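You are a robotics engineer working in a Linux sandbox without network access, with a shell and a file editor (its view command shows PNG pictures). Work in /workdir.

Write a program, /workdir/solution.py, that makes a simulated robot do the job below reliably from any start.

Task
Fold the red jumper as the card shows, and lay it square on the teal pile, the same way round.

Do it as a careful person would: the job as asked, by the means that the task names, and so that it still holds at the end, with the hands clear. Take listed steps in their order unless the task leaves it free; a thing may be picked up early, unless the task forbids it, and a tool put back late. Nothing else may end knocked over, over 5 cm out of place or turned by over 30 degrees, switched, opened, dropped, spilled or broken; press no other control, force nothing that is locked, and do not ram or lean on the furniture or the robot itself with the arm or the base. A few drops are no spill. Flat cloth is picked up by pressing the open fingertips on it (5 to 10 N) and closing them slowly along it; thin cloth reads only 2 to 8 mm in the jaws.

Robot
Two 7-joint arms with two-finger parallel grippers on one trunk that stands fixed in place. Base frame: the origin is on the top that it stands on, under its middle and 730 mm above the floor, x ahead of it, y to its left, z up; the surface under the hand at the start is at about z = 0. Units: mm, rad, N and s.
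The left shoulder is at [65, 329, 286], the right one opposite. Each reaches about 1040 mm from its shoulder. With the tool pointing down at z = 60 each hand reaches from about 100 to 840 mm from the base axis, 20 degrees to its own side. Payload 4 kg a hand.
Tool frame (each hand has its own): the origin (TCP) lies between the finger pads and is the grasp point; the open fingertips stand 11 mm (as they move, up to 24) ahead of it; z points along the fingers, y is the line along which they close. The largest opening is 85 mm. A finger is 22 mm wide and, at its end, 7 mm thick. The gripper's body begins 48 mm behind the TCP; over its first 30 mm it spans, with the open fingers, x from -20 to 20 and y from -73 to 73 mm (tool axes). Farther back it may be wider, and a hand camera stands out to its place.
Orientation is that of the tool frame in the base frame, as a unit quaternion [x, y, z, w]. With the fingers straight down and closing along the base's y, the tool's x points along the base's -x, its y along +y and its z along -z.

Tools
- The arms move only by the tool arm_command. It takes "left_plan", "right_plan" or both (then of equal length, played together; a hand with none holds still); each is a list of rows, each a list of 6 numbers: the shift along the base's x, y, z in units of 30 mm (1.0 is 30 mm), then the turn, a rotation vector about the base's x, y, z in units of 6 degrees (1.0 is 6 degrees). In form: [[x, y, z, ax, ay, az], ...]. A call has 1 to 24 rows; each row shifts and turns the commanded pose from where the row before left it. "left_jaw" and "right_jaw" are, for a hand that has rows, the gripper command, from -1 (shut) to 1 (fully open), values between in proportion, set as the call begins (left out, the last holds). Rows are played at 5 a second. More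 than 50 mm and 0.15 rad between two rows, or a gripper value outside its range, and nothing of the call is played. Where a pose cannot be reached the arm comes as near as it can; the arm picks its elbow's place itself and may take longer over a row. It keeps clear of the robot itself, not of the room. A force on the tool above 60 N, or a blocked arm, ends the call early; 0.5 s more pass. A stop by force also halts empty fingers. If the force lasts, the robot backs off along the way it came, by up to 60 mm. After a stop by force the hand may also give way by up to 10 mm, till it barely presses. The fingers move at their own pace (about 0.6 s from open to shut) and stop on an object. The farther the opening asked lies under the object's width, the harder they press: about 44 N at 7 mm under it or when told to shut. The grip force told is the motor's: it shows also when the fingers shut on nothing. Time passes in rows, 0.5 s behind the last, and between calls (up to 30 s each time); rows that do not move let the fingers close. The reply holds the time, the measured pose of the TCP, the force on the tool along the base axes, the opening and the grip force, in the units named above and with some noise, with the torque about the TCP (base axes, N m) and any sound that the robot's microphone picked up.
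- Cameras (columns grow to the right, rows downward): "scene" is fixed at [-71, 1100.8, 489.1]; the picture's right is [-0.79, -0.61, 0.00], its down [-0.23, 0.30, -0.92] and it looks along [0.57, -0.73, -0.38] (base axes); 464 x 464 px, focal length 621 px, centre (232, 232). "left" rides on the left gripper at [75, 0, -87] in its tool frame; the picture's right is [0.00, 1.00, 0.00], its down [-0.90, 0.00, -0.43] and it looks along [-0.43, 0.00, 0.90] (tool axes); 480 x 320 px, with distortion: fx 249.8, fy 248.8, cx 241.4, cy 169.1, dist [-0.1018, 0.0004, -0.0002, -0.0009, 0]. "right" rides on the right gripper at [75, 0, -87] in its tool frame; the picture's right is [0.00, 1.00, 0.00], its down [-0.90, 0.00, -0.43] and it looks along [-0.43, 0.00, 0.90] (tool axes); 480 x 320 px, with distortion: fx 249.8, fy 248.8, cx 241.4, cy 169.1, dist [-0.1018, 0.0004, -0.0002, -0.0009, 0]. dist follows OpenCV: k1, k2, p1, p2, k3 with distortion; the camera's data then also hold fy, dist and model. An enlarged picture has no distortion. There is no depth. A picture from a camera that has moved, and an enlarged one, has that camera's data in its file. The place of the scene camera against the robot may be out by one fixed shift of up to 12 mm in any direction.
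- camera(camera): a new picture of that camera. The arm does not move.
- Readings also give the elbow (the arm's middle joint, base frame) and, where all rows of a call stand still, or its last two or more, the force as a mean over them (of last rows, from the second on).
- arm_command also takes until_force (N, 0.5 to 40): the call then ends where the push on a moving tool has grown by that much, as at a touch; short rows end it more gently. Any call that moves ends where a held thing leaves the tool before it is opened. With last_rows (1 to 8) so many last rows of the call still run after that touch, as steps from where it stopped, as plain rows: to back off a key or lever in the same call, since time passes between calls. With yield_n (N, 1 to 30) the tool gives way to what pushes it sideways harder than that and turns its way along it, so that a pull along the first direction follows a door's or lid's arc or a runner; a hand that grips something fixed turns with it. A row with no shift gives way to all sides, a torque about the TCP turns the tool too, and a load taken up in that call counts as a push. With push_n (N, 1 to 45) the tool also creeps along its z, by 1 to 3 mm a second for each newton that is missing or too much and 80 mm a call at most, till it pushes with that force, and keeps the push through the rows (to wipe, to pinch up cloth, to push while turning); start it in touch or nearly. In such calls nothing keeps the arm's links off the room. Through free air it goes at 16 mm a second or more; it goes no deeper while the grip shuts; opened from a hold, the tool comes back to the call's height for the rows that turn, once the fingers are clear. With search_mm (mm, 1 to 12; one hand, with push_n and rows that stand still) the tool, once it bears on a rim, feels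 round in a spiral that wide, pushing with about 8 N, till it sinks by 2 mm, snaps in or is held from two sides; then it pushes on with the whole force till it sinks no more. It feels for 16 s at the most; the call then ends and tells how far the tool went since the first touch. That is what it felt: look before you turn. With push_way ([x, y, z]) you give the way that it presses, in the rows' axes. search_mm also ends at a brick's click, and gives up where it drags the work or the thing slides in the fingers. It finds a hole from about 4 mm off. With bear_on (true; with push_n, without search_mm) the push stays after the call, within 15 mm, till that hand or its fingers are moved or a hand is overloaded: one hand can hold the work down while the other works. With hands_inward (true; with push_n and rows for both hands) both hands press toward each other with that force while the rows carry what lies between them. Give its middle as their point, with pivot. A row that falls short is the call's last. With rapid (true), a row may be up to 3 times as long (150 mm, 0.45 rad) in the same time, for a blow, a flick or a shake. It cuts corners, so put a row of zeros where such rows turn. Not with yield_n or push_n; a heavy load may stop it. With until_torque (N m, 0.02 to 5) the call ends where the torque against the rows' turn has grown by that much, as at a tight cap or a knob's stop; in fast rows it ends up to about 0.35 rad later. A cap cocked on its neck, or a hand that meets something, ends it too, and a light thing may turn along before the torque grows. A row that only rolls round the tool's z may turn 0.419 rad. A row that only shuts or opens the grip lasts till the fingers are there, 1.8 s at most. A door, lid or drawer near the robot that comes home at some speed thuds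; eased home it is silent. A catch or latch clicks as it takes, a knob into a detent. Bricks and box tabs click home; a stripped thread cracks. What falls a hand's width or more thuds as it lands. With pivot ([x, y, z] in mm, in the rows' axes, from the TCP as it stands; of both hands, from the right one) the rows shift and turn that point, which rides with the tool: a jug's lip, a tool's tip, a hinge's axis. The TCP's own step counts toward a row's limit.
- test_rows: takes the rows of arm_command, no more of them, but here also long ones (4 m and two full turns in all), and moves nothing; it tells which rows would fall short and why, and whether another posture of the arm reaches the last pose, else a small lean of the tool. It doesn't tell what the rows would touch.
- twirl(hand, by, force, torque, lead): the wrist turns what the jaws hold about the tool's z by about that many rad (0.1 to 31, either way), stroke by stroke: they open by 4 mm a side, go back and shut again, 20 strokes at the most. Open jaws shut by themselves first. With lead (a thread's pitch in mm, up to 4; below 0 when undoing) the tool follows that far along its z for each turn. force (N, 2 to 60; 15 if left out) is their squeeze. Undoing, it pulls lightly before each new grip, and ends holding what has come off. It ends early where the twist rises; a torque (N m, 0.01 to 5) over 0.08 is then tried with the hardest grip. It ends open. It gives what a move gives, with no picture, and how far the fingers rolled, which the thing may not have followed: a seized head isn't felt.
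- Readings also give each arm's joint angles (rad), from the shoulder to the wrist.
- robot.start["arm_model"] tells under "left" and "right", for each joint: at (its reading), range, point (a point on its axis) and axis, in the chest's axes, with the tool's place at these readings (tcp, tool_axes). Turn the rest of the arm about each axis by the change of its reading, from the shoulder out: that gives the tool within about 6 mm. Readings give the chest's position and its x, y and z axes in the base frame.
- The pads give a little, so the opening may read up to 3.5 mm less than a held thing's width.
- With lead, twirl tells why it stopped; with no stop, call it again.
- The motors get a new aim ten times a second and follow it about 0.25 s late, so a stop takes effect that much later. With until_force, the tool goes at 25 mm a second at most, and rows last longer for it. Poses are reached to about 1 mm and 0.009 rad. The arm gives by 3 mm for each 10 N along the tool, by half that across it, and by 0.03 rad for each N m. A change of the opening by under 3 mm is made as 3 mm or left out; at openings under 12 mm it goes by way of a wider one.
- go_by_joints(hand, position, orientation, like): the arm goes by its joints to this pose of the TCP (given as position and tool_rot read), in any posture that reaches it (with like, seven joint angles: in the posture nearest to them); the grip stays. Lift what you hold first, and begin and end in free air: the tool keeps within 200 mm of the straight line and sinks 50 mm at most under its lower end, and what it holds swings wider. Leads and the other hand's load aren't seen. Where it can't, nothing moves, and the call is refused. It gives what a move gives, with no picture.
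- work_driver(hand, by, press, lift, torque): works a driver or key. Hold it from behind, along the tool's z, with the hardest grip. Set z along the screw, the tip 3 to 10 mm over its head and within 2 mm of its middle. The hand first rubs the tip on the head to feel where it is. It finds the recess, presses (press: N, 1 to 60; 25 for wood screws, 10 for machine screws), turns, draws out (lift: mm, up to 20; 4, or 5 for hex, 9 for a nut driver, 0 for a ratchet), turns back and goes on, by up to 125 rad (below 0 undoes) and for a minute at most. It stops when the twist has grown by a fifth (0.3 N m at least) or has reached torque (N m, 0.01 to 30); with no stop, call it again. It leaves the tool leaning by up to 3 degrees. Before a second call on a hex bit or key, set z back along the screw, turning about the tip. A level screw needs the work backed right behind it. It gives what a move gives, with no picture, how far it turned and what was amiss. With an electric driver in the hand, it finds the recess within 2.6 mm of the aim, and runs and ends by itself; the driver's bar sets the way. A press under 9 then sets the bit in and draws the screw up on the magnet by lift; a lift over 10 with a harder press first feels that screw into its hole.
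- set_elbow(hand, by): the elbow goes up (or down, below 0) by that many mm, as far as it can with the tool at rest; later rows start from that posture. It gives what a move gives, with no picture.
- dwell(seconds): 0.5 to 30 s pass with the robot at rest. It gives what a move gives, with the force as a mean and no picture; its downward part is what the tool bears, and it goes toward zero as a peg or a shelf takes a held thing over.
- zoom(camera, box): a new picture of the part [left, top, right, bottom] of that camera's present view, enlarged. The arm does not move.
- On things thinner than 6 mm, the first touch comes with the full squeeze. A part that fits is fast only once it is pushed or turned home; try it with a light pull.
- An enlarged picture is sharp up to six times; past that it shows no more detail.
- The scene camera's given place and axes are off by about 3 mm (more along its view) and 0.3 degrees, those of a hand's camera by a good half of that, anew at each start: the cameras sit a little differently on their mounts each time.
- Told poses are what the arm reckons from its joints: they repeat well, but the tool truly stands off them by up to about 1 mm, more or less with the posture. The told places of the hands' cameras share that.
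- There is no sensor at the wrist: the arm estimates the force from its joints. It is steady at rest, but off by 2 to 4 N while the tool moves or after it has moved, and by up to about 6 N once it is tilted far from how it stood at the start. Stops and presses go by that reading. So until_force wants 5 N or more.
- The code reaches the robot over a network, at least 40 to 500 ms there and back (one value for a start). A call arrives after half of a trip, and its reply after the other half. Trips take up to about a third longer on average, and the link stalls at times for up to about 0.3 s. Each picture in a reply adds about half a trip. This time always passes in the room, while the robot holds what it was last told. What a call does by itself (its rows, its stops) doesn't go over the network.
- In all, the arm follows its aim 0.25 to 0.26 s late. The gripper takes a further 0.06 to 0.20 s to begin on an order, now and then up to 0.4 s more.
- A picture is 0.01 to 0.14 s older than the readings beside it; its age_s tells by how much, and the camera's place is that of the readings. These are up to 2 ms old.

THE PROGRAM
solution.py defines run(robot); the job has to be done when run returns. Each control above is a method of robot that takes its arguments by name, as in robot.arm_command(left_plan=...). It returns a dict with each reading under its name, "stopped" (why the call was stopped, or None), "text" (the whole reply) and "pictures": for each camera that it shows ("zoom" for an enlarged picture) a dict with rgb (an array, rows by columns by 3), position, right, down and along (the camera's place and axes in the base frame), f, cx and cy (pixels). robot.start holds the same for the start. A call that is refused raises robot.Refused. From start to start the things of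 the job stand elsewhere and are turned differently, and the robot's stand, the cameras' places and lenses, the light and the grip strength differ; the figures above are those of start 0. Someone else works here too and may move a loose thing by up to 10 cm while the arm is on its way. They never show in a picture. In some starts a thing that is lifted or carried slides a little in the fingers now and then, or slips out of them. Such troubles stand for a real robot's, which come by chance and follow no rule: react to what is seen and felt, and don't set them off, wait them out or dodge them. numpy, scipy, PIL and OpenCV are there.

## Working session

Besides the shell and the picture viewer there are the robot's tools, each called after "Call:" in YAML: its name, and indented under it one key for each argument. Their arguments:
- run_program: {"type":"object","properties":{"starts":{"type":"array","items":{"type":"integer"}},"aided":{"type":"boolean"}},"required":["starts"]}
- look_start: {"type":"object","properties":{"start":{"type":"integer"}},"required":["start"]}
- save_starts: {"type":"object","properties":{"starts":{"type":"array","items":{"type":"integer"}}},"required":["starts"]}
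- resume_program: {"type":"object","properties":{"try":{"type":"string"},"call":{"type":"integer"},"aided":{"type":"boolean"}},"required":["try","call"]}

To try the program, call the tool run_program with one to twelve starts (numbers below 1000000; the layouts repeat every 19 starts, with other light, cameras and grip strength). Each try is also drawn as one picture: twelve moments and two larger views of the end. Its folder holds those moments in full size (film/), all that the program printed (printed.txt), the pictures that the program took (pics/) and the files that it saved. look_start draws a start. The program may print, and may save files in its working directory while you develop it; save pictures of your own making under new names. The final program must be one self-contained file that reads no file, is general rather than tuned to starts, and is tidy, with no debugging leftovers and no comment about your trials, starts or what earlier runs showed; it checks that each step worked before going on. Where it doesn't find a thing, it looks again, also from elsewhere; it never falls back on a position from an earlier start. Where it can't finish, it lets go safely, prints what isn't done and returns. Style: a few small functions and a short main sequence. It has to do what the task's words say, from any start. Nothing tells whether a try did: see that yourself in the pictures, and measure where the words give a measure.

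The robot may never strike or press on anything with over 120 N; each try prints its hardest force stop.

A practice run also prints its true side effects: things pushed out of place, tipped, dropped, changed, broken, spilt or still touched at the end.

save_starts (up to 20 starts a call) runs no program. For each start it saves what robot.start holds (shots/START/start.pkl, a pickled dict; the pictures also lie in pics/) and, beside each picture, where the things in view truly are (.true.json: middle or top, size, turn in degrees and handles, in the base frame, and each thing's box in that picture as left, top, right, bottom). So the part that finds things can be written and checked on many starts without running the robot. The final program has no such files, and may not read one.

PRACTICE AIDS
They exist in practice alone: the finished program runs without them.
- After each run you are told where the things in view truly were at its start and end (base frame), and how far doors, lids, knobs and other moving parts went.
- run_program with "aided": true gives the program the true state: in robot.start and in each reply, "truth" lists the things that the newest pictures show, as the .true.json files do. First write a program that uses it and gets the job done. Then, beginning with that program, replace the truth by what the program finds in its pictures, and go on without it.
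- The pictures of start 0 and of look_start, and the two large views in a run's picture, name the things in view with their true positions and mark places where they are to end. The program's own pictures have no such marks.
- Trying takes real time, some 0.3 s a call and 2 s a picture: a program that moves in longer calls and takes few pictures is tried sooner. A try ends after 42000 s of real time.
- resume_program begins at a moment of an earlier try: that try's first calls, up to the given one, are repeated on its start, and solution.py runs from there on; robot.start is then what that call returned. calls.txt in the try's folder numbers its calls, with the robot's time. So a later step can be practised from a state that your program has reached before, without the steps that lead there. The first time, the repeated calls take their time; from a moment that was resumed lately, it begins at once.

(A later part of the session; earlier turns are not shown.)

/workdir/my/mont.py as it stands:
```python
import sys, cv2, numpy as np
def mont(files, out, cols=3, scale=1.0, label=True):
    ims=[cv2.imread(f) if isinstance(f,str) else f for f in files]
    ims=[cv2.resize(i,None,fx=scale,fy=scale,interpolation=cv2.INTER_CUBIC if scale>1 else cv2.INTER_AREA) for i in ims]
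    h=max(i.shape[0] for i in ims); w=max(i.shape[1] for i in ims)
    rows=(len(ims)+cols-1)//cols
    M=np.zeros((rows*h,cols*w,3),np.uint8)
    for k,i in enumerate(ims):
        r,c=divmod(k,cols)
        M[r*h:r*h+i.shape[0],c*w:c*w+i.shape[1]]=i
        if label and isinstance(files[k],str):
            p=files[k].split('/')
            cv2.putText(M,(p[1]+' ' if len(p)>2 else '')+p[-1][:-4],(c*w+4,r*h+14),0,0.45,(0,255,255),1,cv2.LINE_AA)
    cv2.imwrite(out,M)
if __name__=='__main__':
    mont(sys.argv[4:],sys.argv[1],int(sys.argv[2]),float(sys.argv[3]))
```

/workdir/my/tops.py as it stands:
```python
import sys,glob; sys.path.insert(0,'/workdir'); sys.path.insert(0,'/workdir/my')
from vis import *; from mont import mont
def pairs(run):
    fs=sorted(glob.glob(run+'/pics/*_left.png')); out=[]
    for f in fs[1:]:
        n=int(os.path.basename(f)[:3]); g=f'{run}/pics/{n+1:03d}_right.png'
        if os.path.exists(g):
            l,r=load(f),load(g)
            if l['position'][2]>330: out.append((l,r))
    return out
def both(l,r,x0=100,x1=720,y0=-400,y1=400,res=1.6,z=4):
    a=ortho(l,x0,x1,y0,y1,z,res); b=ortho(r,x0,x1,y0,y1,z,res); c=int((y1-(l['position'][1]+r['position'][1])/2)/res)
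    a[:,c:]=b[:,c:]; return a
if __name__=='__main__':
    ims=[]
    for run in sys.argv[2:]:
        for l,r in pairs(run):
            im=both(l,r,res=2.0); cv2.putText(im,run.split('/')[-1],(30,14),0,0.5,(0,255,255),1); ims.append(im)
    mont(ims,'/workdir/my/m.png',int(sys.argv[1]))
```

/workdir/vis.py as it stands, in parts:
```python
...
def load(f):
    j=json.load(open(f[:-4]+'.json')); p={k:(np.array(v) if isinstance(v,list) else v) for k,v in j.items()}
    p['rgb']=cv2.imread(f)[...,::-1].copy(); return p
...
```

```bash
cd /workdir; for s in 17 55 150 131; do echo "== $s"; grep -A3 "variant\|TROUBLE\|^side\|tidy" runs/012_start$s/log.txt | grep -v "truth\|^--" | cut -c1-210; done; grep -h -A1 TROUBLE runs/012_*/log.txt | cut -c1-170
```

```text
== 17
variant A sync 0 big 0 shoulder 135
[down] t=22.5 real=32 l:[505, 319, 4, 89, 0, 0] F[-0.7, 0.8, 7.0] w30.0 r:[593, 166, 4, -37, 0, 0] F[-0.7, -2.6, 6.3] w30.0
[shut] t=28.2 real=198 l:[505, 318, 4, 89, 0, 0] F[-2.4, -0.1, 9.9] w4.4 r:[593, 166, 5, -37, 0, 0] F[-1.5, -0.2, 7.1] w4.4
side 1 165.4732771872751 127.99033009015766 26
[down] t=91.9 real=881 l:[230, 166, 2, -1, -8, -4] F[-1.0, 0.6, -0.5] w36.4 r:[517, 125, 2, -1, 0, -6] F[-1.8, -0.6, 3.3] w35.6
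[shut] t=93.2 real=907 l:[231, 165, 3, -1, -8, -4] F[-0.9, 0.3, 2.7] w2.8 r:[519, 124, 2, -1, 0, -6] F[-1.3, -1.5, 3.1] w2.4
    tidy left [1.079, 0.115, 0.452, 1.438, 0.033, 1.656, -2.192] -> [0.768, 0.117, 0.089, 1.429, 0.07, 1.658, -2.239]
edges [(np.float64(40.0), np.float64(-31.0)), (np.float64(119.0), np.float64(-196.0)), (np.float64(170.0), np.float64(-208.0)), (np.float64(203.0), np.float64(-217.0)), (np.float64(39.0), np.float64(-38.0)), (n
side -1 -30.973325059604917 -87.44260411360824 26
[down] t=118.4 real=1061 l:[517, -75, 4, -1, 0, 6] F[-0.6, 0.0, 4.2] w35.6 r:[229, -14, 4, 0, -5, 6] F[-0.1, 0.3, 6.9] w36.4
[shut] t=119.7 real=1090 l:[516, -75, 3, -1, 0, 6] F[-0.4, -0.2, 3.2] w2.0 r:[229, -15, 3, 0, -5, 6] F[0.7, -0.3, 6.0] w2.0
   TROUBLE stopped in row 3 (right hand): the force on the tool passed its limit at 89 N (the readings are from after the stop); the commanded pose is now the measured one [] miss 133
[trouble] t=120.9 real=1113 l:[518, -70, 3, -1, 0, 5] F[-1.0, 0.2, 2.9] w2.0 r:[231, -10, 4, -1, -4, 5] F[0.6, 1.2, -0.1] w2.0
     left [0.71, 1.03, -0.094, 1.11, 0.169, 1.063, -0.834] [336.8, 99.0, 503.0]
     right [0.86, 0.621, -0.164, 2.175, -0.028, 0.318, -0.977] [223.1, -149.1, 629.1]
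== 55
variant D sync 0 big 0 shoulder 95
[down] t=19.0 real=46 l:[504, 318, 3, 89, 0, 0] F[0.4, 0.3, 8.9] w30.4 r:[592, 166, 4, -37, 0, 0] F[-1.2, -0.3, 5.9] w30.4
[shut] t=21.1 real=100 l:[504, 318, 4, 89, 0, -1] F[-0.3, -0.4, 10.4] w3.4 r:[592, 166, 5, -37, 0, 0] F[-1.1, -1.1, 6.6] w5.3
    tidy left [1.229, 0.124, 0.627, 1.44, 0.017, 1.658, -2.18] -> [0.73, 0.12, 0.038, 1.424, 0.08, 1.662, -2.264]
hem {'left': array([258., 114.]), 'right': array([ 264., -124.])}
[down] t=43.1 real=358 l:[267, 98, 1, 90, 0, 0] F[0.5, 1.2, 7.0] w36.1 r:[271, -108, 1, -90, 0, 0] F[-0.1, -0.2, 3.6] w35.7
side 1 152.56951312294962 149.14192772903928 30.14192772903928
[down] t=87.8 real=762 l:[225, 114, 3, 3, -5, -6] F[0.8, 1.2, 0.9] w36.5 r:[470, 121, 1, 4, 0, -6] F[0.8, -0.2, 3.9] w37.6
[shut] t=89.0 real=797 l:[225, 113, 4, 3, -4, -6] F[0.7, 1.1, 4.1] w3.0 r:[471, 122, 4, 3, 1, -6] F[-0.4, -1.9, 6.3] w4.6
side -1 2.953610273195231 -39.69114396367986 26
[down] t=111.5 real=950 l:[480, -47, 3, 3, 0, 6] F[1.1, 0.3, 5.1] w34.6 r:[232, -18, 4, 3, -5, 6] F[-0.9, -0.5, 9.0] w36.5
[shut] t=117.3 real=1120 l:[480, -47, 3, 3, 0, 6] F[1.4, 0.5, 4.8] w2.7 r:[233, -17, 4, 3, -5, 6] F[0.3, -0.2, 8.7] w6.1
   TROUBLE stopped in row 3 (right hand): the force on the tool passed its limit at 75 N (the readings are from after the stop); the commanded pose is now the measured one [] miss 198
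[trouble] t=118.3 real=1151 l:[481, -47, 3, 3, 0, 5] F[0.6, 0.2, 3.7] w2.7 r:[233, -16, 4, 3, -5, 5] F[-0.2, -1.2, 5.1] w3.4
     left [0.798, 0.941, 0.056, 1.312, 0.03, 0.948, -0.836] [301.1, 90.0, 533.1]
     right [0.792, 0.625, -0.209, 2.185, -0.009, 0.311, -0.892] [236.0, -159.1, 627.9]
== 150
variant B sync 0 big 1 shoulder 135
[down] t=23.6 real=37 l:[505, 319, 3, 89, 0, 0] F[-1.7, 0.6, 8.8] w30.4 r:[592, 166, 4, -37, 0, 0] F[-1.1, -0.7, 3.6] w30.0
[shut] t=26.0 real=107 l:[505, 319, 4, 89, 0, 0] F[-2.6, 1.2, 9.4] w3.1 r:[593, 166, 4, -37, 0, 0] F[-0.8, -1.0, 6.0] w4.8
side 1 191.4991031255642 225.98129899936447 26
[down] t=102.6 real=947 l:[227, 140, 3, -1, -6, -5] F[0.3, 0.6, 2.1] w35.7 r:[476, 172, 2, -1, 0, -6] F[-0.4, -0.4, 1.6] w35.9
[shut] t=105.2 real=1008 l:[228, 140, 3, -1, -6, -5] F[-0.1, 1.5, 2.9] w3.6 r:[476, 171, 2, -1, 0, -6] F[-0.5, -0.4, 2.4] w3.6
side -1 10.031762120955289 -12.480226568816517 26
[down] t=128.6 real=1225 l:[473, -52, 4, -1, 0, 6] F[-1.9, 1.2, 6.1] w36.8 r:[226, -25, 5, -1, -5, 6] F[-1.1, -3.3, 10.8] w36.3
[shut] t=131.0 real=1290 l:[473, -52, 4, -1, 0, 6] F[-0.7, -0.9, 5.8] w0.0 r:[227, -22, 6, -1, -4, 6] F[-1.3, 0.8, 13.8] w4.4
   TROUBLE stopped in row 3 (right hand): the force on the tool passed its limit at 97 N (the readings are from after the stop); the commanded pose is now the measured one [] miss 212
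[trouble] t=132.0 real=1313 l:[474, -53, 3, -1, 0, 5] F[-0.2, 0.9, 4.8] w0.0 r:[227, -22, 5, -1, -4, 6] F[-3.6, -3.5, 28.9] w4.0
     left [0.84, 0.939, 0.113, 1.316, -0.035, 0.948, -0.73] [291.0, 80.0, 533.9]
     right [0.838, 0.604, -0.166, 2.222, -0.073, 0.279, -0.918] [223.1, -157.0, 632.8]
== 131
variant A sync 0 big 1 shoulder 95
[down] t=24.2 real=43 l:[504, 319, 3, 89, 0, 0] F[-0.2, -0.1, 9.7] w30.9 r:[592, 166, 4, -37, 0, 0] F[2.9, -2.9, 3.8] w30.0
[shut] t=29.8 real=205 l:[504, 319, 4, 89, 0, 0] F[-4.4, -0.9, 11.6] w4.8 r:[592, 165, 4, -37, 0, 0] F[2.2, -3.5, 7.4] w6.0
side 1 150.47471764521856 179.54318019831862 26
[down] t=85.1 real=940 l:[251, 127, 2, -1, -5, -6] F[-1.3, -0.5, 3.6] w36.0 r:[539, 152, 2, -1, 0, -5] F[0.6, -4.1, 4.9] w36.0
[shut] t=86.3 real=966 l:[251, 127, 3, -1, -5, -6] F[-1.3, -0.1, 2.0] w3.6 r:[540, 152, 2, -1, 0, -6] F[2.7, -3.3, 3.6] w3.3
side -1 -116.91242790823394 -93.87192171749663 26
[down] t=106.1 real=1107 l:[536, -107, 3, -1, 0, 6] F[-2.5, -1.5, 3.4] w36.3 r:[247, -124, 2, -1, -5, 6] F[1.4, -2.0, 6.1] w36.3
[shut] t=107.3 real=1133 l:[536, -106, 3, -1, 1, 6] F[-1.6, -0.5, 3.8] w3.3 r:[247, -124, 3, -1, -5, 6] F[3.0, -3.6, 2.6] w2.7
    tidy right [1.14, 0.122, 0.529, 1.436, 0.019, 1.662, -2.185] -> [0.698, 0.122, 0.009, 1.424, 0.075, 1.663, -2.258]
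edges [(np.float64(52.0), np.float64(-99.0)), (np.float64(69.0), np.float64(-140.0)), (np.float64(90.0), np.float64(-161.0)), (np.float64(91.0), np.float64(-174.0)), (np.float64(88.0), np.float64(-42.0)), (np.f
   TROUBLE stopped in row 8 (right hand): the arm was blocked; the commanded pose is now the measured one [] miss 199
[trouble] t=123.6 real=1258 l:[462, 65, 239, 90, -13, -5] F[-1.8, -0.4, -0.2] w44.7 r:[459, -100, 240, -91, -13, 5] F[1.4, 0.0, 2.1] w44.1
     left [0.632, 0.571, 0.3, 1.264, -0.314, 1.511, -1.878] [247.9, 199.0, 639.1]
     right [0.431, 0.524, 0.054, 1.326, -0.195, 1.47, -1.93] [253.8, -246.9, 650.1]
   TROUBLE stopped in row 8 (right hand): the arm was blocked; the commanded pose is now the measured one [] miss 199
[trouble] t=123.6 real=1258 l:[462, 65, 239, 90, -13, -5] F[-1.8, -0.4, -0.2] w44.7 r:[459, -100, 240, -91, -13, 5] F[1.4, 0.0, 2.1] w44.1
--
   TROUBLE stopped in row 3 (right hand): the force on the tool passed its limit at 97 N (the readings are from after the stop); the commanded pose is now the measured on
[trouble] t=132.0 real=1313 l:[474, -53, 3, -1, 0, 5] F[-0.2, 0.9, 4.8] w0.0 r:[227, -22, 5, -1, -4, 6] F[-3.6, -3.5, 28.9] w4.0
--
   TROUBLE stopped in row 3 (right hand): the force on the tool passed its limit at 88 N (the readings are from after the stop); the commanded pose is now the measured on
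[trouble] t=118.3 real=1216 l:[482, -45, 2, -2, 0, 5] F[-0.4, 0.7, 5.1] w2.1 r:[235, -12, 4, -1, -4, 5] F[-0.9, 0.9, 2.3] w3.3
--
   TROUBLE stopped in row 3 (right hand): the force on the tool passed its limit at 89 N (the readings are from after the stop); the commanded pose is now the measured on
[trouble] t=120.9 real=1113 l:[518, -70, 3, -1, 0, 5] F[-1.0, 0.2, 2.9] w2.0 r:[231, -10, 4, -1, -4, 5] F[0.6, 1.2, -0.1] w2.0
--
   TROUBLE stopped in row 3 (right hand): the force on the tool passed its limit at 74 N (the readings are from after the stop); the commanded pose is now the measured on
[trouble] t=120.2 real=1218 l:[517, -64, 3, -1, 0, 5] F[-0.7, 0.6, 3.3] w2.0 r:[230, -6, 5, 0, -4, 7] F[0.2, -0.2, 7.1] w7.5
--
   TROUBLE stopped in row 3 (right hand): the force on the tool passed its limit at 72 N (the readings are from after the stop); the commanded pose is now the measured on
[trouble] t=136.2 real=1344 l:[487, -36, 3, 0, 0, 5] F[-0.3, -0.8, 5.6] w2.9 r:[236, -6, 3, 0, -4, 5] F[-0.3, -2.2, 4.9] w2.0
--
   TROUBLE stopped in row 3 (right hand): the force on the tool passed its limit at 72 N (the readings are from after the stop); the commanded pose is now the measured on
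[trouble] t=118.6 real=1173 l:[491, -42, 2, 1, 0, 5] F[-2.2, 0.1, 4.9] w2.0 r:[241, -7, 3, 1, -4, 6] F[0.2, -2.5, 7.7] w3.6
--
   TROUBLE stopped in row 3 (right hand): the force on the tool passed its limit at 70 N (the readings are from after the stop); the commanded pose is now the measured on
[trouble] t=132.4 real=1387 l:[488, -61, 5, 1, 1, 4] F[-0.6, 0.8, 2.5] w1.5 r:[240, -31, 3, 1, -4, 5] F[1.2, 0.7, 10.7] w2.7
--
   TROUBLE stopped in row 3 (right hand): the force on the tool passed its limit at 75 N (the readings are from after the stop); the commanded pose is now the measured on
[trouble] t=118.3 real=1151 l:[481, -47, 3, 3, 0, 5] F[0.6, 0.2, 3.7] w2.7 r:[233, -16, 4, 3, -5, 5] F[-0.2, -1.2, 5.1] w3.4
--
   TROUBLE stopped in row 2 (right hand): the force on the tool passed its limit at 83 N (the readings are from after the stop); the commanded pose is now the measured on
[trouble] t=110.8 real=1216 l:[530, -74, 3, 4, 0, 6] F[0.0, -0.3, 2.0] w3.2 r:[239, -18, 6, 5, -4, 6] F[-1.1, 0.4, 3.3] w3.5
--
   TROUBLE stopped in row 3 (right hand): the force on the tool passed its limit at 88 N (the readings are from after the stop); the commanded pose is now the measured on
[trouble] t=140.3 real=1396 l:[495, -42, 3, -3, 1, 5] F[0.0, 1.1, 5.5] w3.2 r:[245, -6, 4, -3, -4, 6] F[2.6, 1.0, -0.8] w3.5
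```

View /workdir/runs/012_start55/film.png

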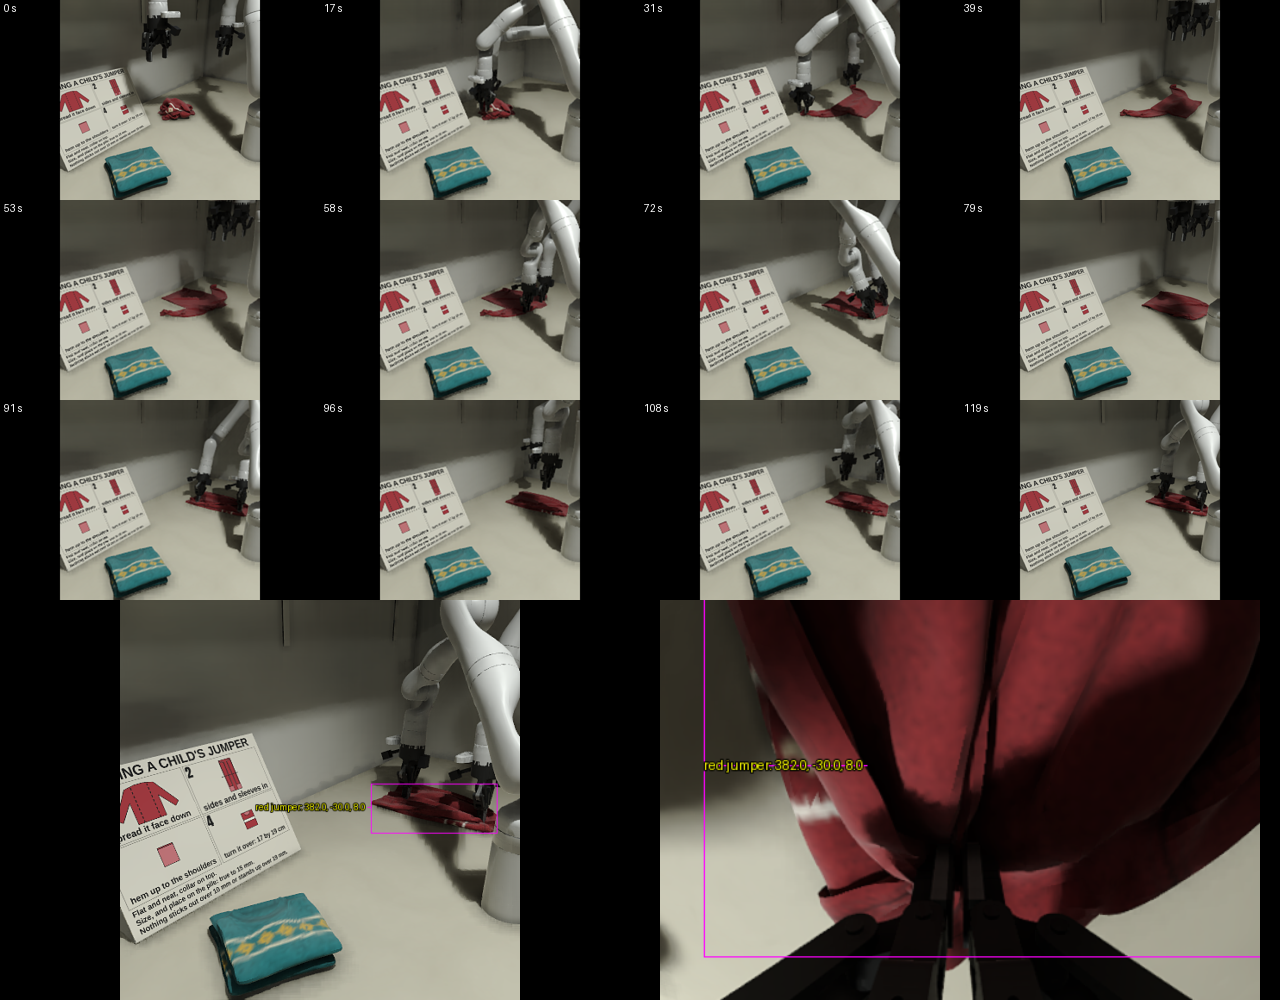

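```bash
cd /workdir && cat > my/stage.py <<'E'
"""stage.py cols prefix idx... : top views number idx of all runs with the prefix"""
import sys,glob,re; sys.path.insert(0,'/workdir'); sys.path.insert(0,'/workdir/my')
from tops import *
def runs(prefix): return sorted(glob.glob(f'/workdir/runs/{prefix}*'),key=lambda r:int(r.split('start')[-1]))
def tags(run): return [m for m in re.findall(r'^\[(\w+)\]',open(run+'/log.txt').read(),re.M) if m.startswith(('look','side','hemmed'))]
if __name__=='__main__':
    ims=[]; box=eval(os.environ.get('BOX','(140,600,-250,250)')); res=float(os.environ.get('RES',1.5))
    for run in runs(sys.argv[2]):
        ps=pairs(run); tg=tags(run); v=[l for l in open(run+'/log.txt') if l.startswith('variant')]
        for want in sys.argv[3:]:
            name,_,n=want.partition(':'); idx=[i for i,t in enumerate(tg) if t==name]
            if len(idx)<=int(n or 0) or idx[int(n or 0)]>=len(ps): continue
            im=both(*ps[idx[int(n or 0)]],*box,res=res); im=np.clip(im*1.25,0,255).astype(np.uint8)
            cv2.putText(im,run.split('start')[-1]+' '+(v[0][8:-1] if v else ''),(30,14),0,0.45,(0,255,255),1); ims.append(im)
    mont(ims,'/workdir/my/m.png',int(sys.argv[1]))
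E
python3 my/stage.py 4 012 look3; cp my/m.png my/m1.png; python3 my/stage.py 4 012 side
```

```text
(no output)
```

View /workdir/my/m1.png

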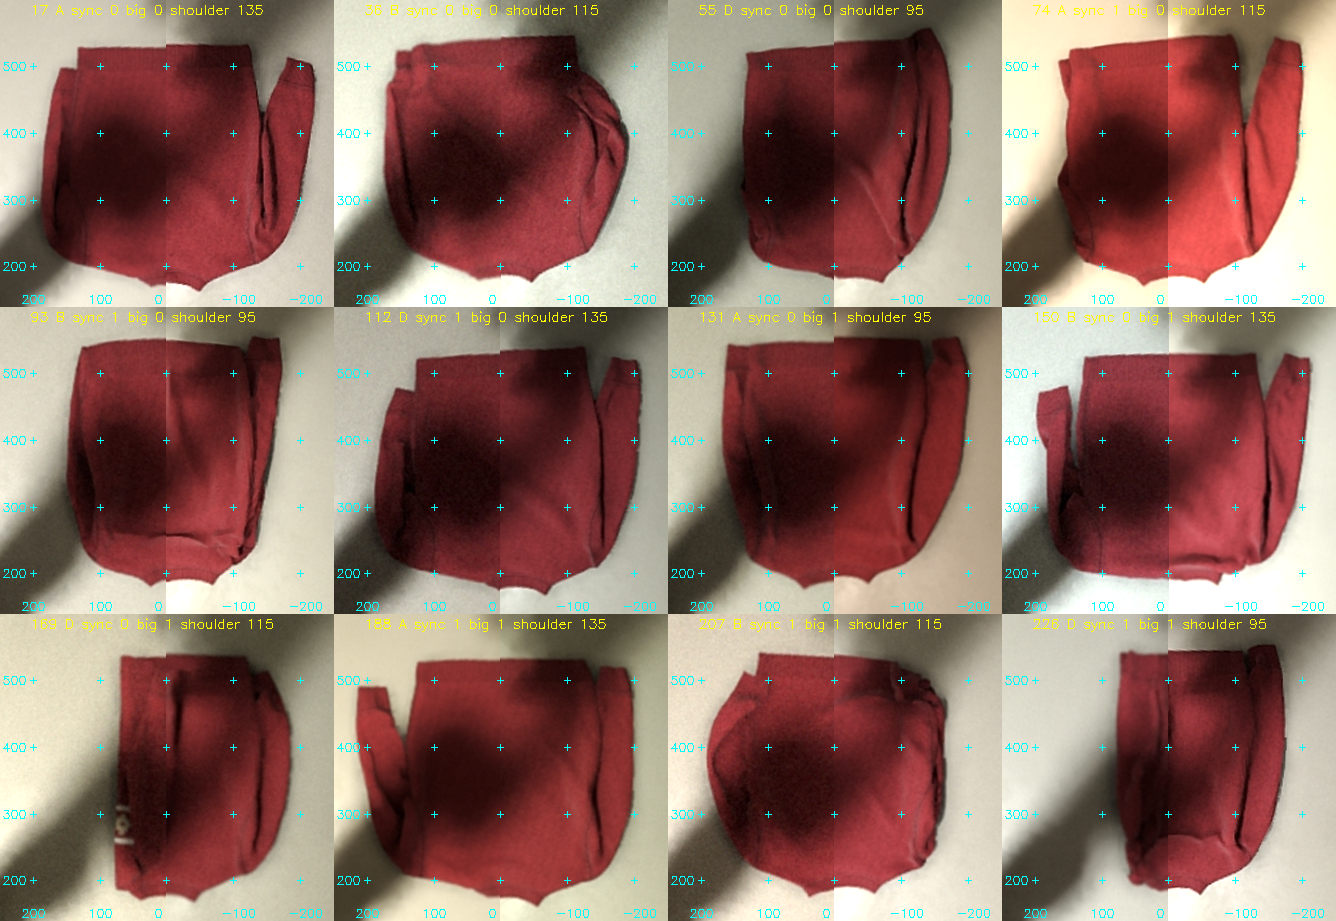

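View /workdir/my/m.png

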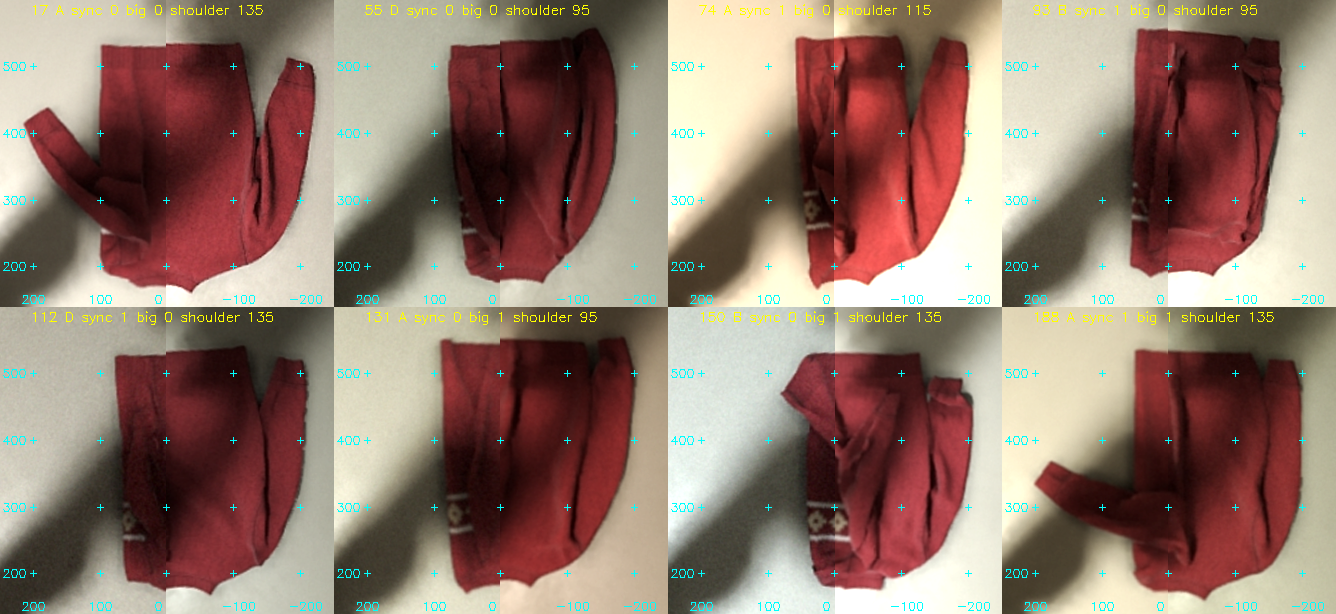

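```bash
cd /workdir && ls runs/012_start112/pics | grep png | tr '\n' ' '; grep -v "   left\|   right" runs/012_start112/log.txt | sed -n '/look3/,$p' | sed 's/np.float64//g' | cut -c1-200; BOX="(140,600,-250,250)" RES=1.2 python3 my/stage.py 3 012_start112 side:0 side:1 hemmed; cp my/m.png my/m1.png; python3 my/mont.py my/m.png 4 0.75 $(ls runs/012_start112/pics/*.png | tail -12)
```

```text
000_left.png 000_right.png 000_scene.png 015_left.png 016_right.png 017_scene.png 026_left.png 027_right.png 028_scene.png 040_left.png 041_right.png 042_scene.png 051_scene.png 057_left.png 058_right.png 059_scene.png 068_scene.png 074_left.png 075_right.png 076_scene.png 082_scene.png 088_left.png 089_right.png 090_scene.png 095_left.png 098_scene.png 099_right.png 103_scene.png 106_left.png 107_scene.png [look3] t=78.9 real=691 l:[340, 130, 380, 90, 0, 6] F[0.1, -1.4, 1.6] w40.0 r:[340, -130, 380, -90, 0, -6] F[1.2, 0.0, 1.2] w40.0
    truth centre=[366, -9, 5] own_corners=[[473, 115, 4], [523, -173, 12], [233, -157, 1], [213, 138, 2]] neck=[180, -23, 2] top_z=26 0.84
frame [177.91920583 -14.70346261] 2.267115657411549 top -8.02289351100065
cuff 1 ((304.6002157327932), (146.18484527461624))
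cuff -1 ((337.7473179866015), (-181.74757271513297))
side 1 174.40349657455695 162.79239313674918 43.79239313674918
[down] t=89.4 real=705 l:[223, 153, 2, 2, -8, -3] F[0.5, -0.4, 2.3] w36.0 r:[470, 142, 1, 2, 0, -6] F[1.0, -0.2, 3.7] w52.4
[shut] t=92.0 real=751 l:[223, 136, 3, 2, -6, -4] F[1.4, -1.0, 0.9] w2.8 r:[472, 124, 2, 3, 0, -6] F[0.6, 0.4, 6.3] w7.1
    truth centre=[367, -9, 5] own_corners=[[474, 123, 1], [523, -173, 12], [235, -154, 1], [210, 134, 1]] neck=[179, -23, 2] top_z=30 0.79
[folded] t=95.9 real=852 l:[229, 5, 14, 3, -6, 20] F[1.9, 0.4, 0.2] w2.4 r:[473, 43, 10, 2, -1, 20] F[-0.1, -0.5, 0.4] w6.9
[open] t=97.5 real=890 l:[229, 5, 14, 3, -6, 20] F[1.9, 0.4, 0.1] w30.4 r:[473, 43, 10, 2, -1, 20] F[-0.2, 0.1, -0.4] w30.0
[side] t=105.1 real=920 l:[339, 130, 379, 90, 0, 6] F[1.4, -0.4, 0.7] w40.5 r:[340, -130, 379, -90, 0, -6] F[0.9, -0.4, -1.3] w40.0
    truth centre=[367, -39, 8] own_corners=[[474, 40, 9], [523, -173, 12], [235, -154, 1], [217, 0, 13]] neck=[181, -22, 2] top_z=39 0.62
edges [((54.0), (-20.0)), ((57.0), (-175.0)), ((75.0), (-193.0)), ((73.0), (-197.0)), ((68.0), (-60.0)), ((78.0), (-119.0))] ends -5.866225750339697 352.03230703183493
side -1 -84.19092330099475 -64.9054081780029 26
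[down] t=115.2 real=933 l:[479, -60, 3, 3, 0, 6] F[1.2, 0.0, 6.4] w34.9 r:[232, -88, 4, 2, -5, 6] F[-0.3, -0.2, 6.3] w36.0
[shut] t=116.5 real=964 l:[477, -41, 3, 2, 0, 6] F[1.0, -3.3, 5.9] w3.6 r:[233, -71, 3, 2, -5, 6] F[-0.6, -2.7, 8.1] w3.2
    truth centre=[367, -34, 8] own_corners=[[475, 39, 9], [523, -173, 12], [234, -137, 1], [217, 1, 13]] neck=[181, -18, 2] top_z=39 0.57
[folded] t=118.4 real=1022 l:[480, -128, 11, 2, 1, -20] F[0.4, 0.0, -0.5] w3.2 r:[234, -120, 12, 2, -5, -20] F[1.4, -0.2, 0.4] w3.2
[open] t=120.0 real=1062 l:[480, -128, 11, 2, 1, -20] F[0.2, -0.2, -0.2] w30.4 r:[234, -120, 11, 2, -5, -20] F[1.5, -0.4, 0.6] w30.0
[side] t=128.8 real=1078 l:[340, 130, 381, 90, 0, 6] F[1.3, 0.2, 0.8] w40.5 r:[340, -130, 380, -90, 0, -6] F[1.5, -0.3, 0.1] w40.0
    truth centre=[375, -86, 9] own_corners=[[490, -41, 9], [518, -181, 15], [233, -176, 1], [229, -36, 12]] neck=[189, -54, 2] top_z=38 0.53
edges [((39.0), (-166.0)), ((15.0), (-197.0)), ((21.0), (-213.0)), ((10.0), (-215.0)), ((-2.0), (-54.0)), ((-8.0), (-131.0))] ends 12.198801614341132 367.583161941791
[down] t=134.7 real=1094 l:[504, -26, 3, 92, -8, -12] F[-0.7, -0.5, 3.4] w62.9 r:[508, -127, 2, -87, -8, 11] F[0.0, 0.4, 2.1] w62.4
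[shut] t=136.7 real=1148 l:[474, -25, 6, 92, -7, -12] F[0.6, -1.5, 7.0] w8.8 r:[476, -127, 4, -88, -9, 12] F[0.0, -0.3, 5.2] w7.1
    truth centre=[370, -86, 9] own_corners=[[473, -41, 15], [520, -185, 11], [231, -178, 1], [228, -36, 12]] neck=[189, -54, 2] top_z=37 0.49
[hem] t=140.3 real=1268 l:[247, -34, 18, 92, 10, -12] F[1.0, -1.1, 5.1] w8.4 r:[253, -137, 19, -87, 1, 4] F[0.6, -1.5, 0.5] w6.4
[open] t=141.9 real=1307 l:[246, -33, 17, 92, 10, -12] F[0.7, -0.6, 2.1] w40.5 r:[253, -137, 19, -87, 1, 4] F[0.6, -1.5, 0.5] w40.5
[hemmed] t=145.1 real=1335 l:[341, 130, 380, 90, 0, 6] F[-0.4, -0.3, 0.3] w40.5 r:[340, -130, 380, -90, 0, -6] F[-0.2, -0.8, 0.7] w40.5
    tidy left [1.286, 0.126, 0.702, 1.443, 0.003, 1.656, -2.162] -> [0.693, 0.12, 0.0, 1.424, 0.08, 1.66, -2.265]
    tidy right [1.391, 0.133, 0.824, 1.447, -0.009, 1.656, -2.145] -> [0.744, 0.119, 0.056, 1.424, 0.077, 1.662, -2.258]
    truth centre=[309, -89, 14] own_corners=[[232, -45, 22], [519, -183, 11], [230, -180, 1], [237, -33, 8]] neck=[198, -45, 2] top_z=51 0.34
package [  16.11655405 -214.39568457] [256.22760455  42.68736009] -93.96657527547906 175.2672171607747
[down] t=156.8 real=1350 l:[346, -102, 7, 92, -20, -1] F[1.4, -0.9, 3.2] w50.4 r:[380, -250, 281, -90, 0, 0] F[0.3, 0.5, 0.4] w40.5
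[shut] t=158.3 real=1374 l:[346, -102, 8, 92, -20, -1] F[0.3, -1.8, 4.6] w4.1 r:[380, -250, 281, -90, 0, 0] F[0.4, 0.5, 0.4] w40.5
    truth centre=[312, -90, 14] own_corners=[[235, -50, 22], [519, -183, 11], [232, -180, 1], [238, -33, 10]] neck=[198, -46, 2] top_z=51 0.34
[lifted] t=161.3 real=1417 l:[242, -82, 250, 92, 0, 0] F[1.1, 0.7, -0.5] w3.6 r:[380, -250, 281, -90, 0, 0] F[0.2, 0.7, 0.3] w40.5
    truth centre=[258, -82, 112] own_corners=[[202, -42, 3], [395, -132, 11], [241, -83, 90], [269, -106, 54]] neck=[245, -35, 82] top_z=272 0.16
[placed] t=171.1 real=1525 l:[278, 708, 65, 65, 32, -15] F[0.9, -2.5, -0.1] w3.6 r:[380, -250, 281, -90, 0, 0] F[0.3, 0.6, 0.3] w40.5
    truth centre=[379, 635, 51] own_corners=[[393, 523, 1], [456, 450, 11], [403, 648, 56], [412, 607, 32]] neck=[427, 684, 51] top_z=101 0.27
[open] t=172.6 real=1543 l:[278, 708, 65, 65, 32, -15] F[0.1, -1.8, -0.8] w45.2 r:[380, -250, 281, -90, 0, 0] F[0.0, 0.6, 0.2] w40.5
[end] t=175.5 real=1555 l:[330, 620, 281, 65, 0, 0] F[1.2, -0.6, -0.4] w45.2 r:[380, -250, 281, -90, 0, 0] F[-0.1, 0.6, 0.4] w40.5
    truth centre=[381, 634, 51] own_corners=[[393, 523, 1], [457, 450, 11], [403, 647, 54], [412, 606, 28]] neck=[428, 684, 50] top_z=102 0.27
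```

View /workdir/my/m1.png

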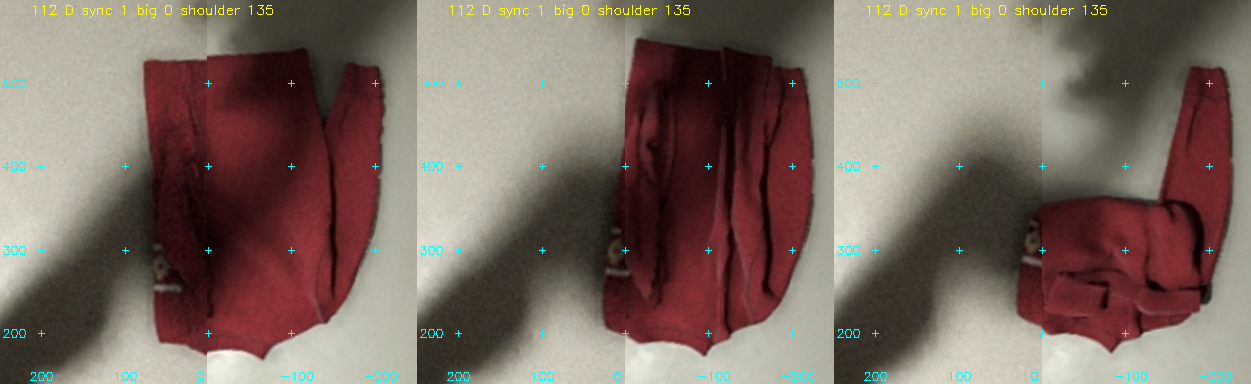

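View /workdir/my/m.png

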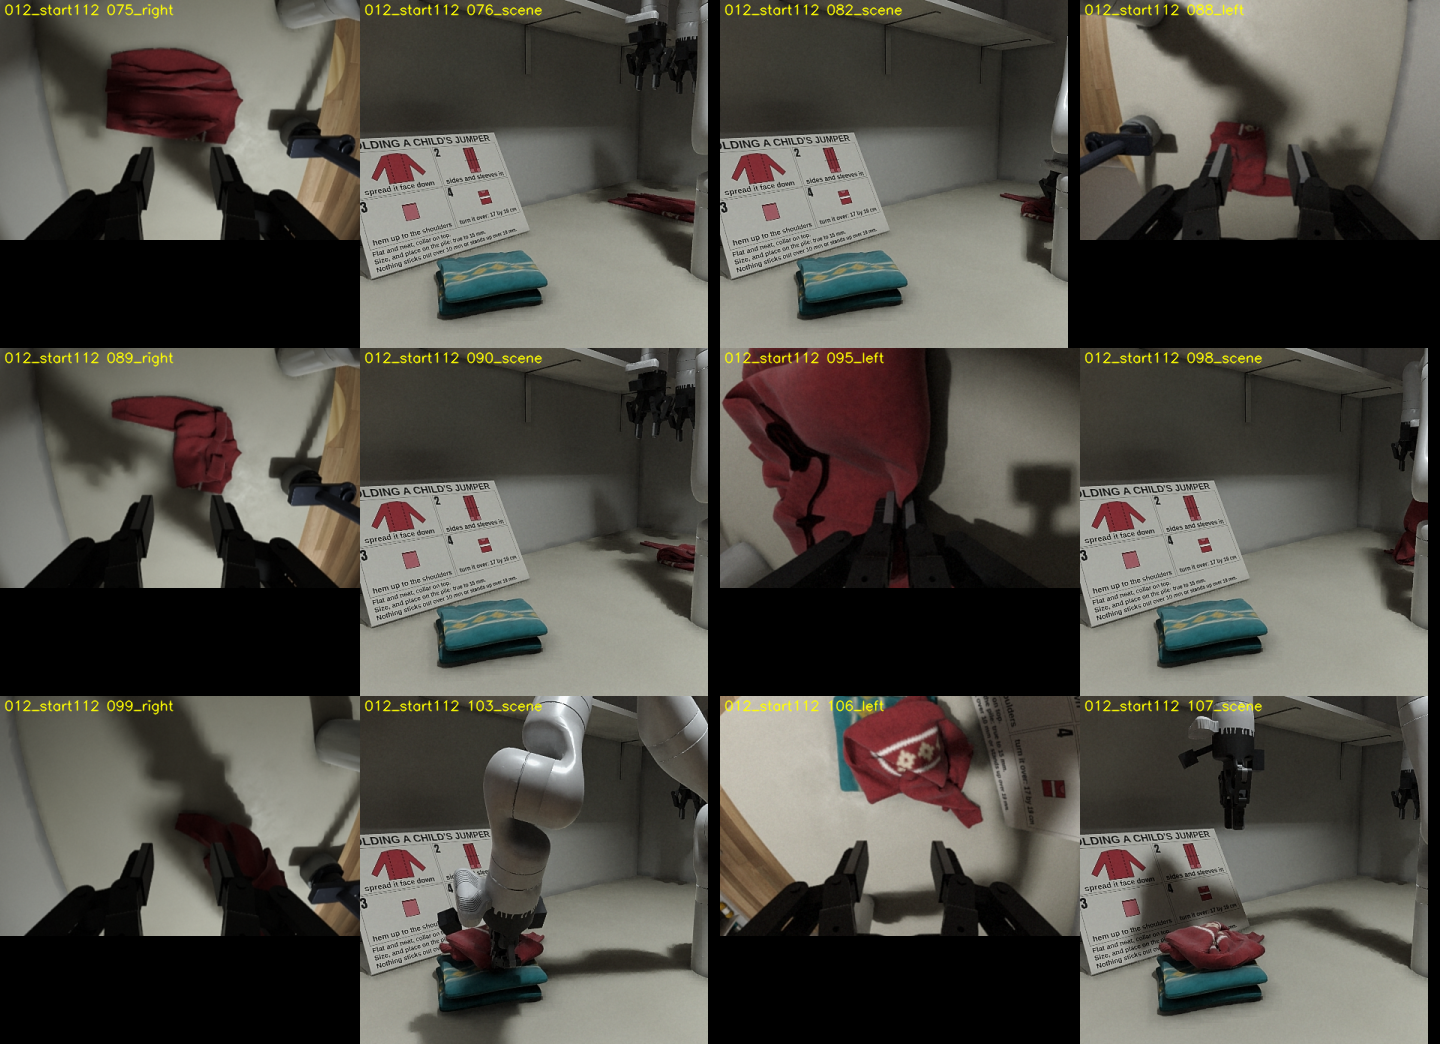

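```bash
cd /workdir
cat > my/stage.py <<'E'
"""stage.py cols prefix tag[:n]... : top views of all runs with the prefix"""
import sys,glob,re; sys.path.insert(0,'/workdir'); sys.path.insert(0,'/workdir/my')
from tops import *
def runs(prefix): return sorted(glob.glob(f'/workdir/runs/{prefix}*'),key=lambda r:(r.split('/')[-1][:3],int(r.split('start')[-1])))
def tags(run): return [m for m in re.findall(r'^\[(\w+)\]',open(run+'/log.txt').read(),re.M) if m.startswith(('look','side','hemmed'))]
def pairs(run):
    fs=sorted(glob.glob(run+'/pics/*.png')); out=[]
    for f,g in zip(fs[3:],fs[4:]):
        if f.endswith('left.png') and g.endswith('right.png'):
            l,r=load(f),load(g)
            if l['position'][2]>330 and r['position'][2]>330: out.append((l,r))
    return out
if __name__=='__main__':
    ims=[]; box=eval(os.environ.get('BOX','(140,600,-250,250)')); res=float(os.environ.get('RES',1.5)); only=os.environ.get('ONLY','').split()
    for run in runs(sys.argv[2]):
        if only and run.split('start')[-1] not in only: continue
        ps=pairs(run); tg=tags(run); v=[l for l in open(run+'/log.txt') if l.startswith('variant')]
        for want in sys.argv[3:]:
            name,_,n=want.partition(':'); idx=[i for i,t in enumerate(tg) if t==name]
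            if len(idx)<=int(n or 0) or idx[int(n or 0)]>=len(ps): continue
            im=both(*ps[idx[int(n or 0)]],*box,res=res); im=(255*(im/255.)**0.7).astype(np.uint8)
            cv2.putText(im,run.split('start')[-1]+' '+(v[0][8:-1] if v else ''),(30,14),0,0.45,(255,0,0),1); ims.append(im)
    mont(ims,'/workdir/my/m.png',int(sys.argv[1]))
E
BOX="(290,720,-340,340)" RES=1.5 python3 my/stage.py 3 012 look2
```

```text
(no output)
```

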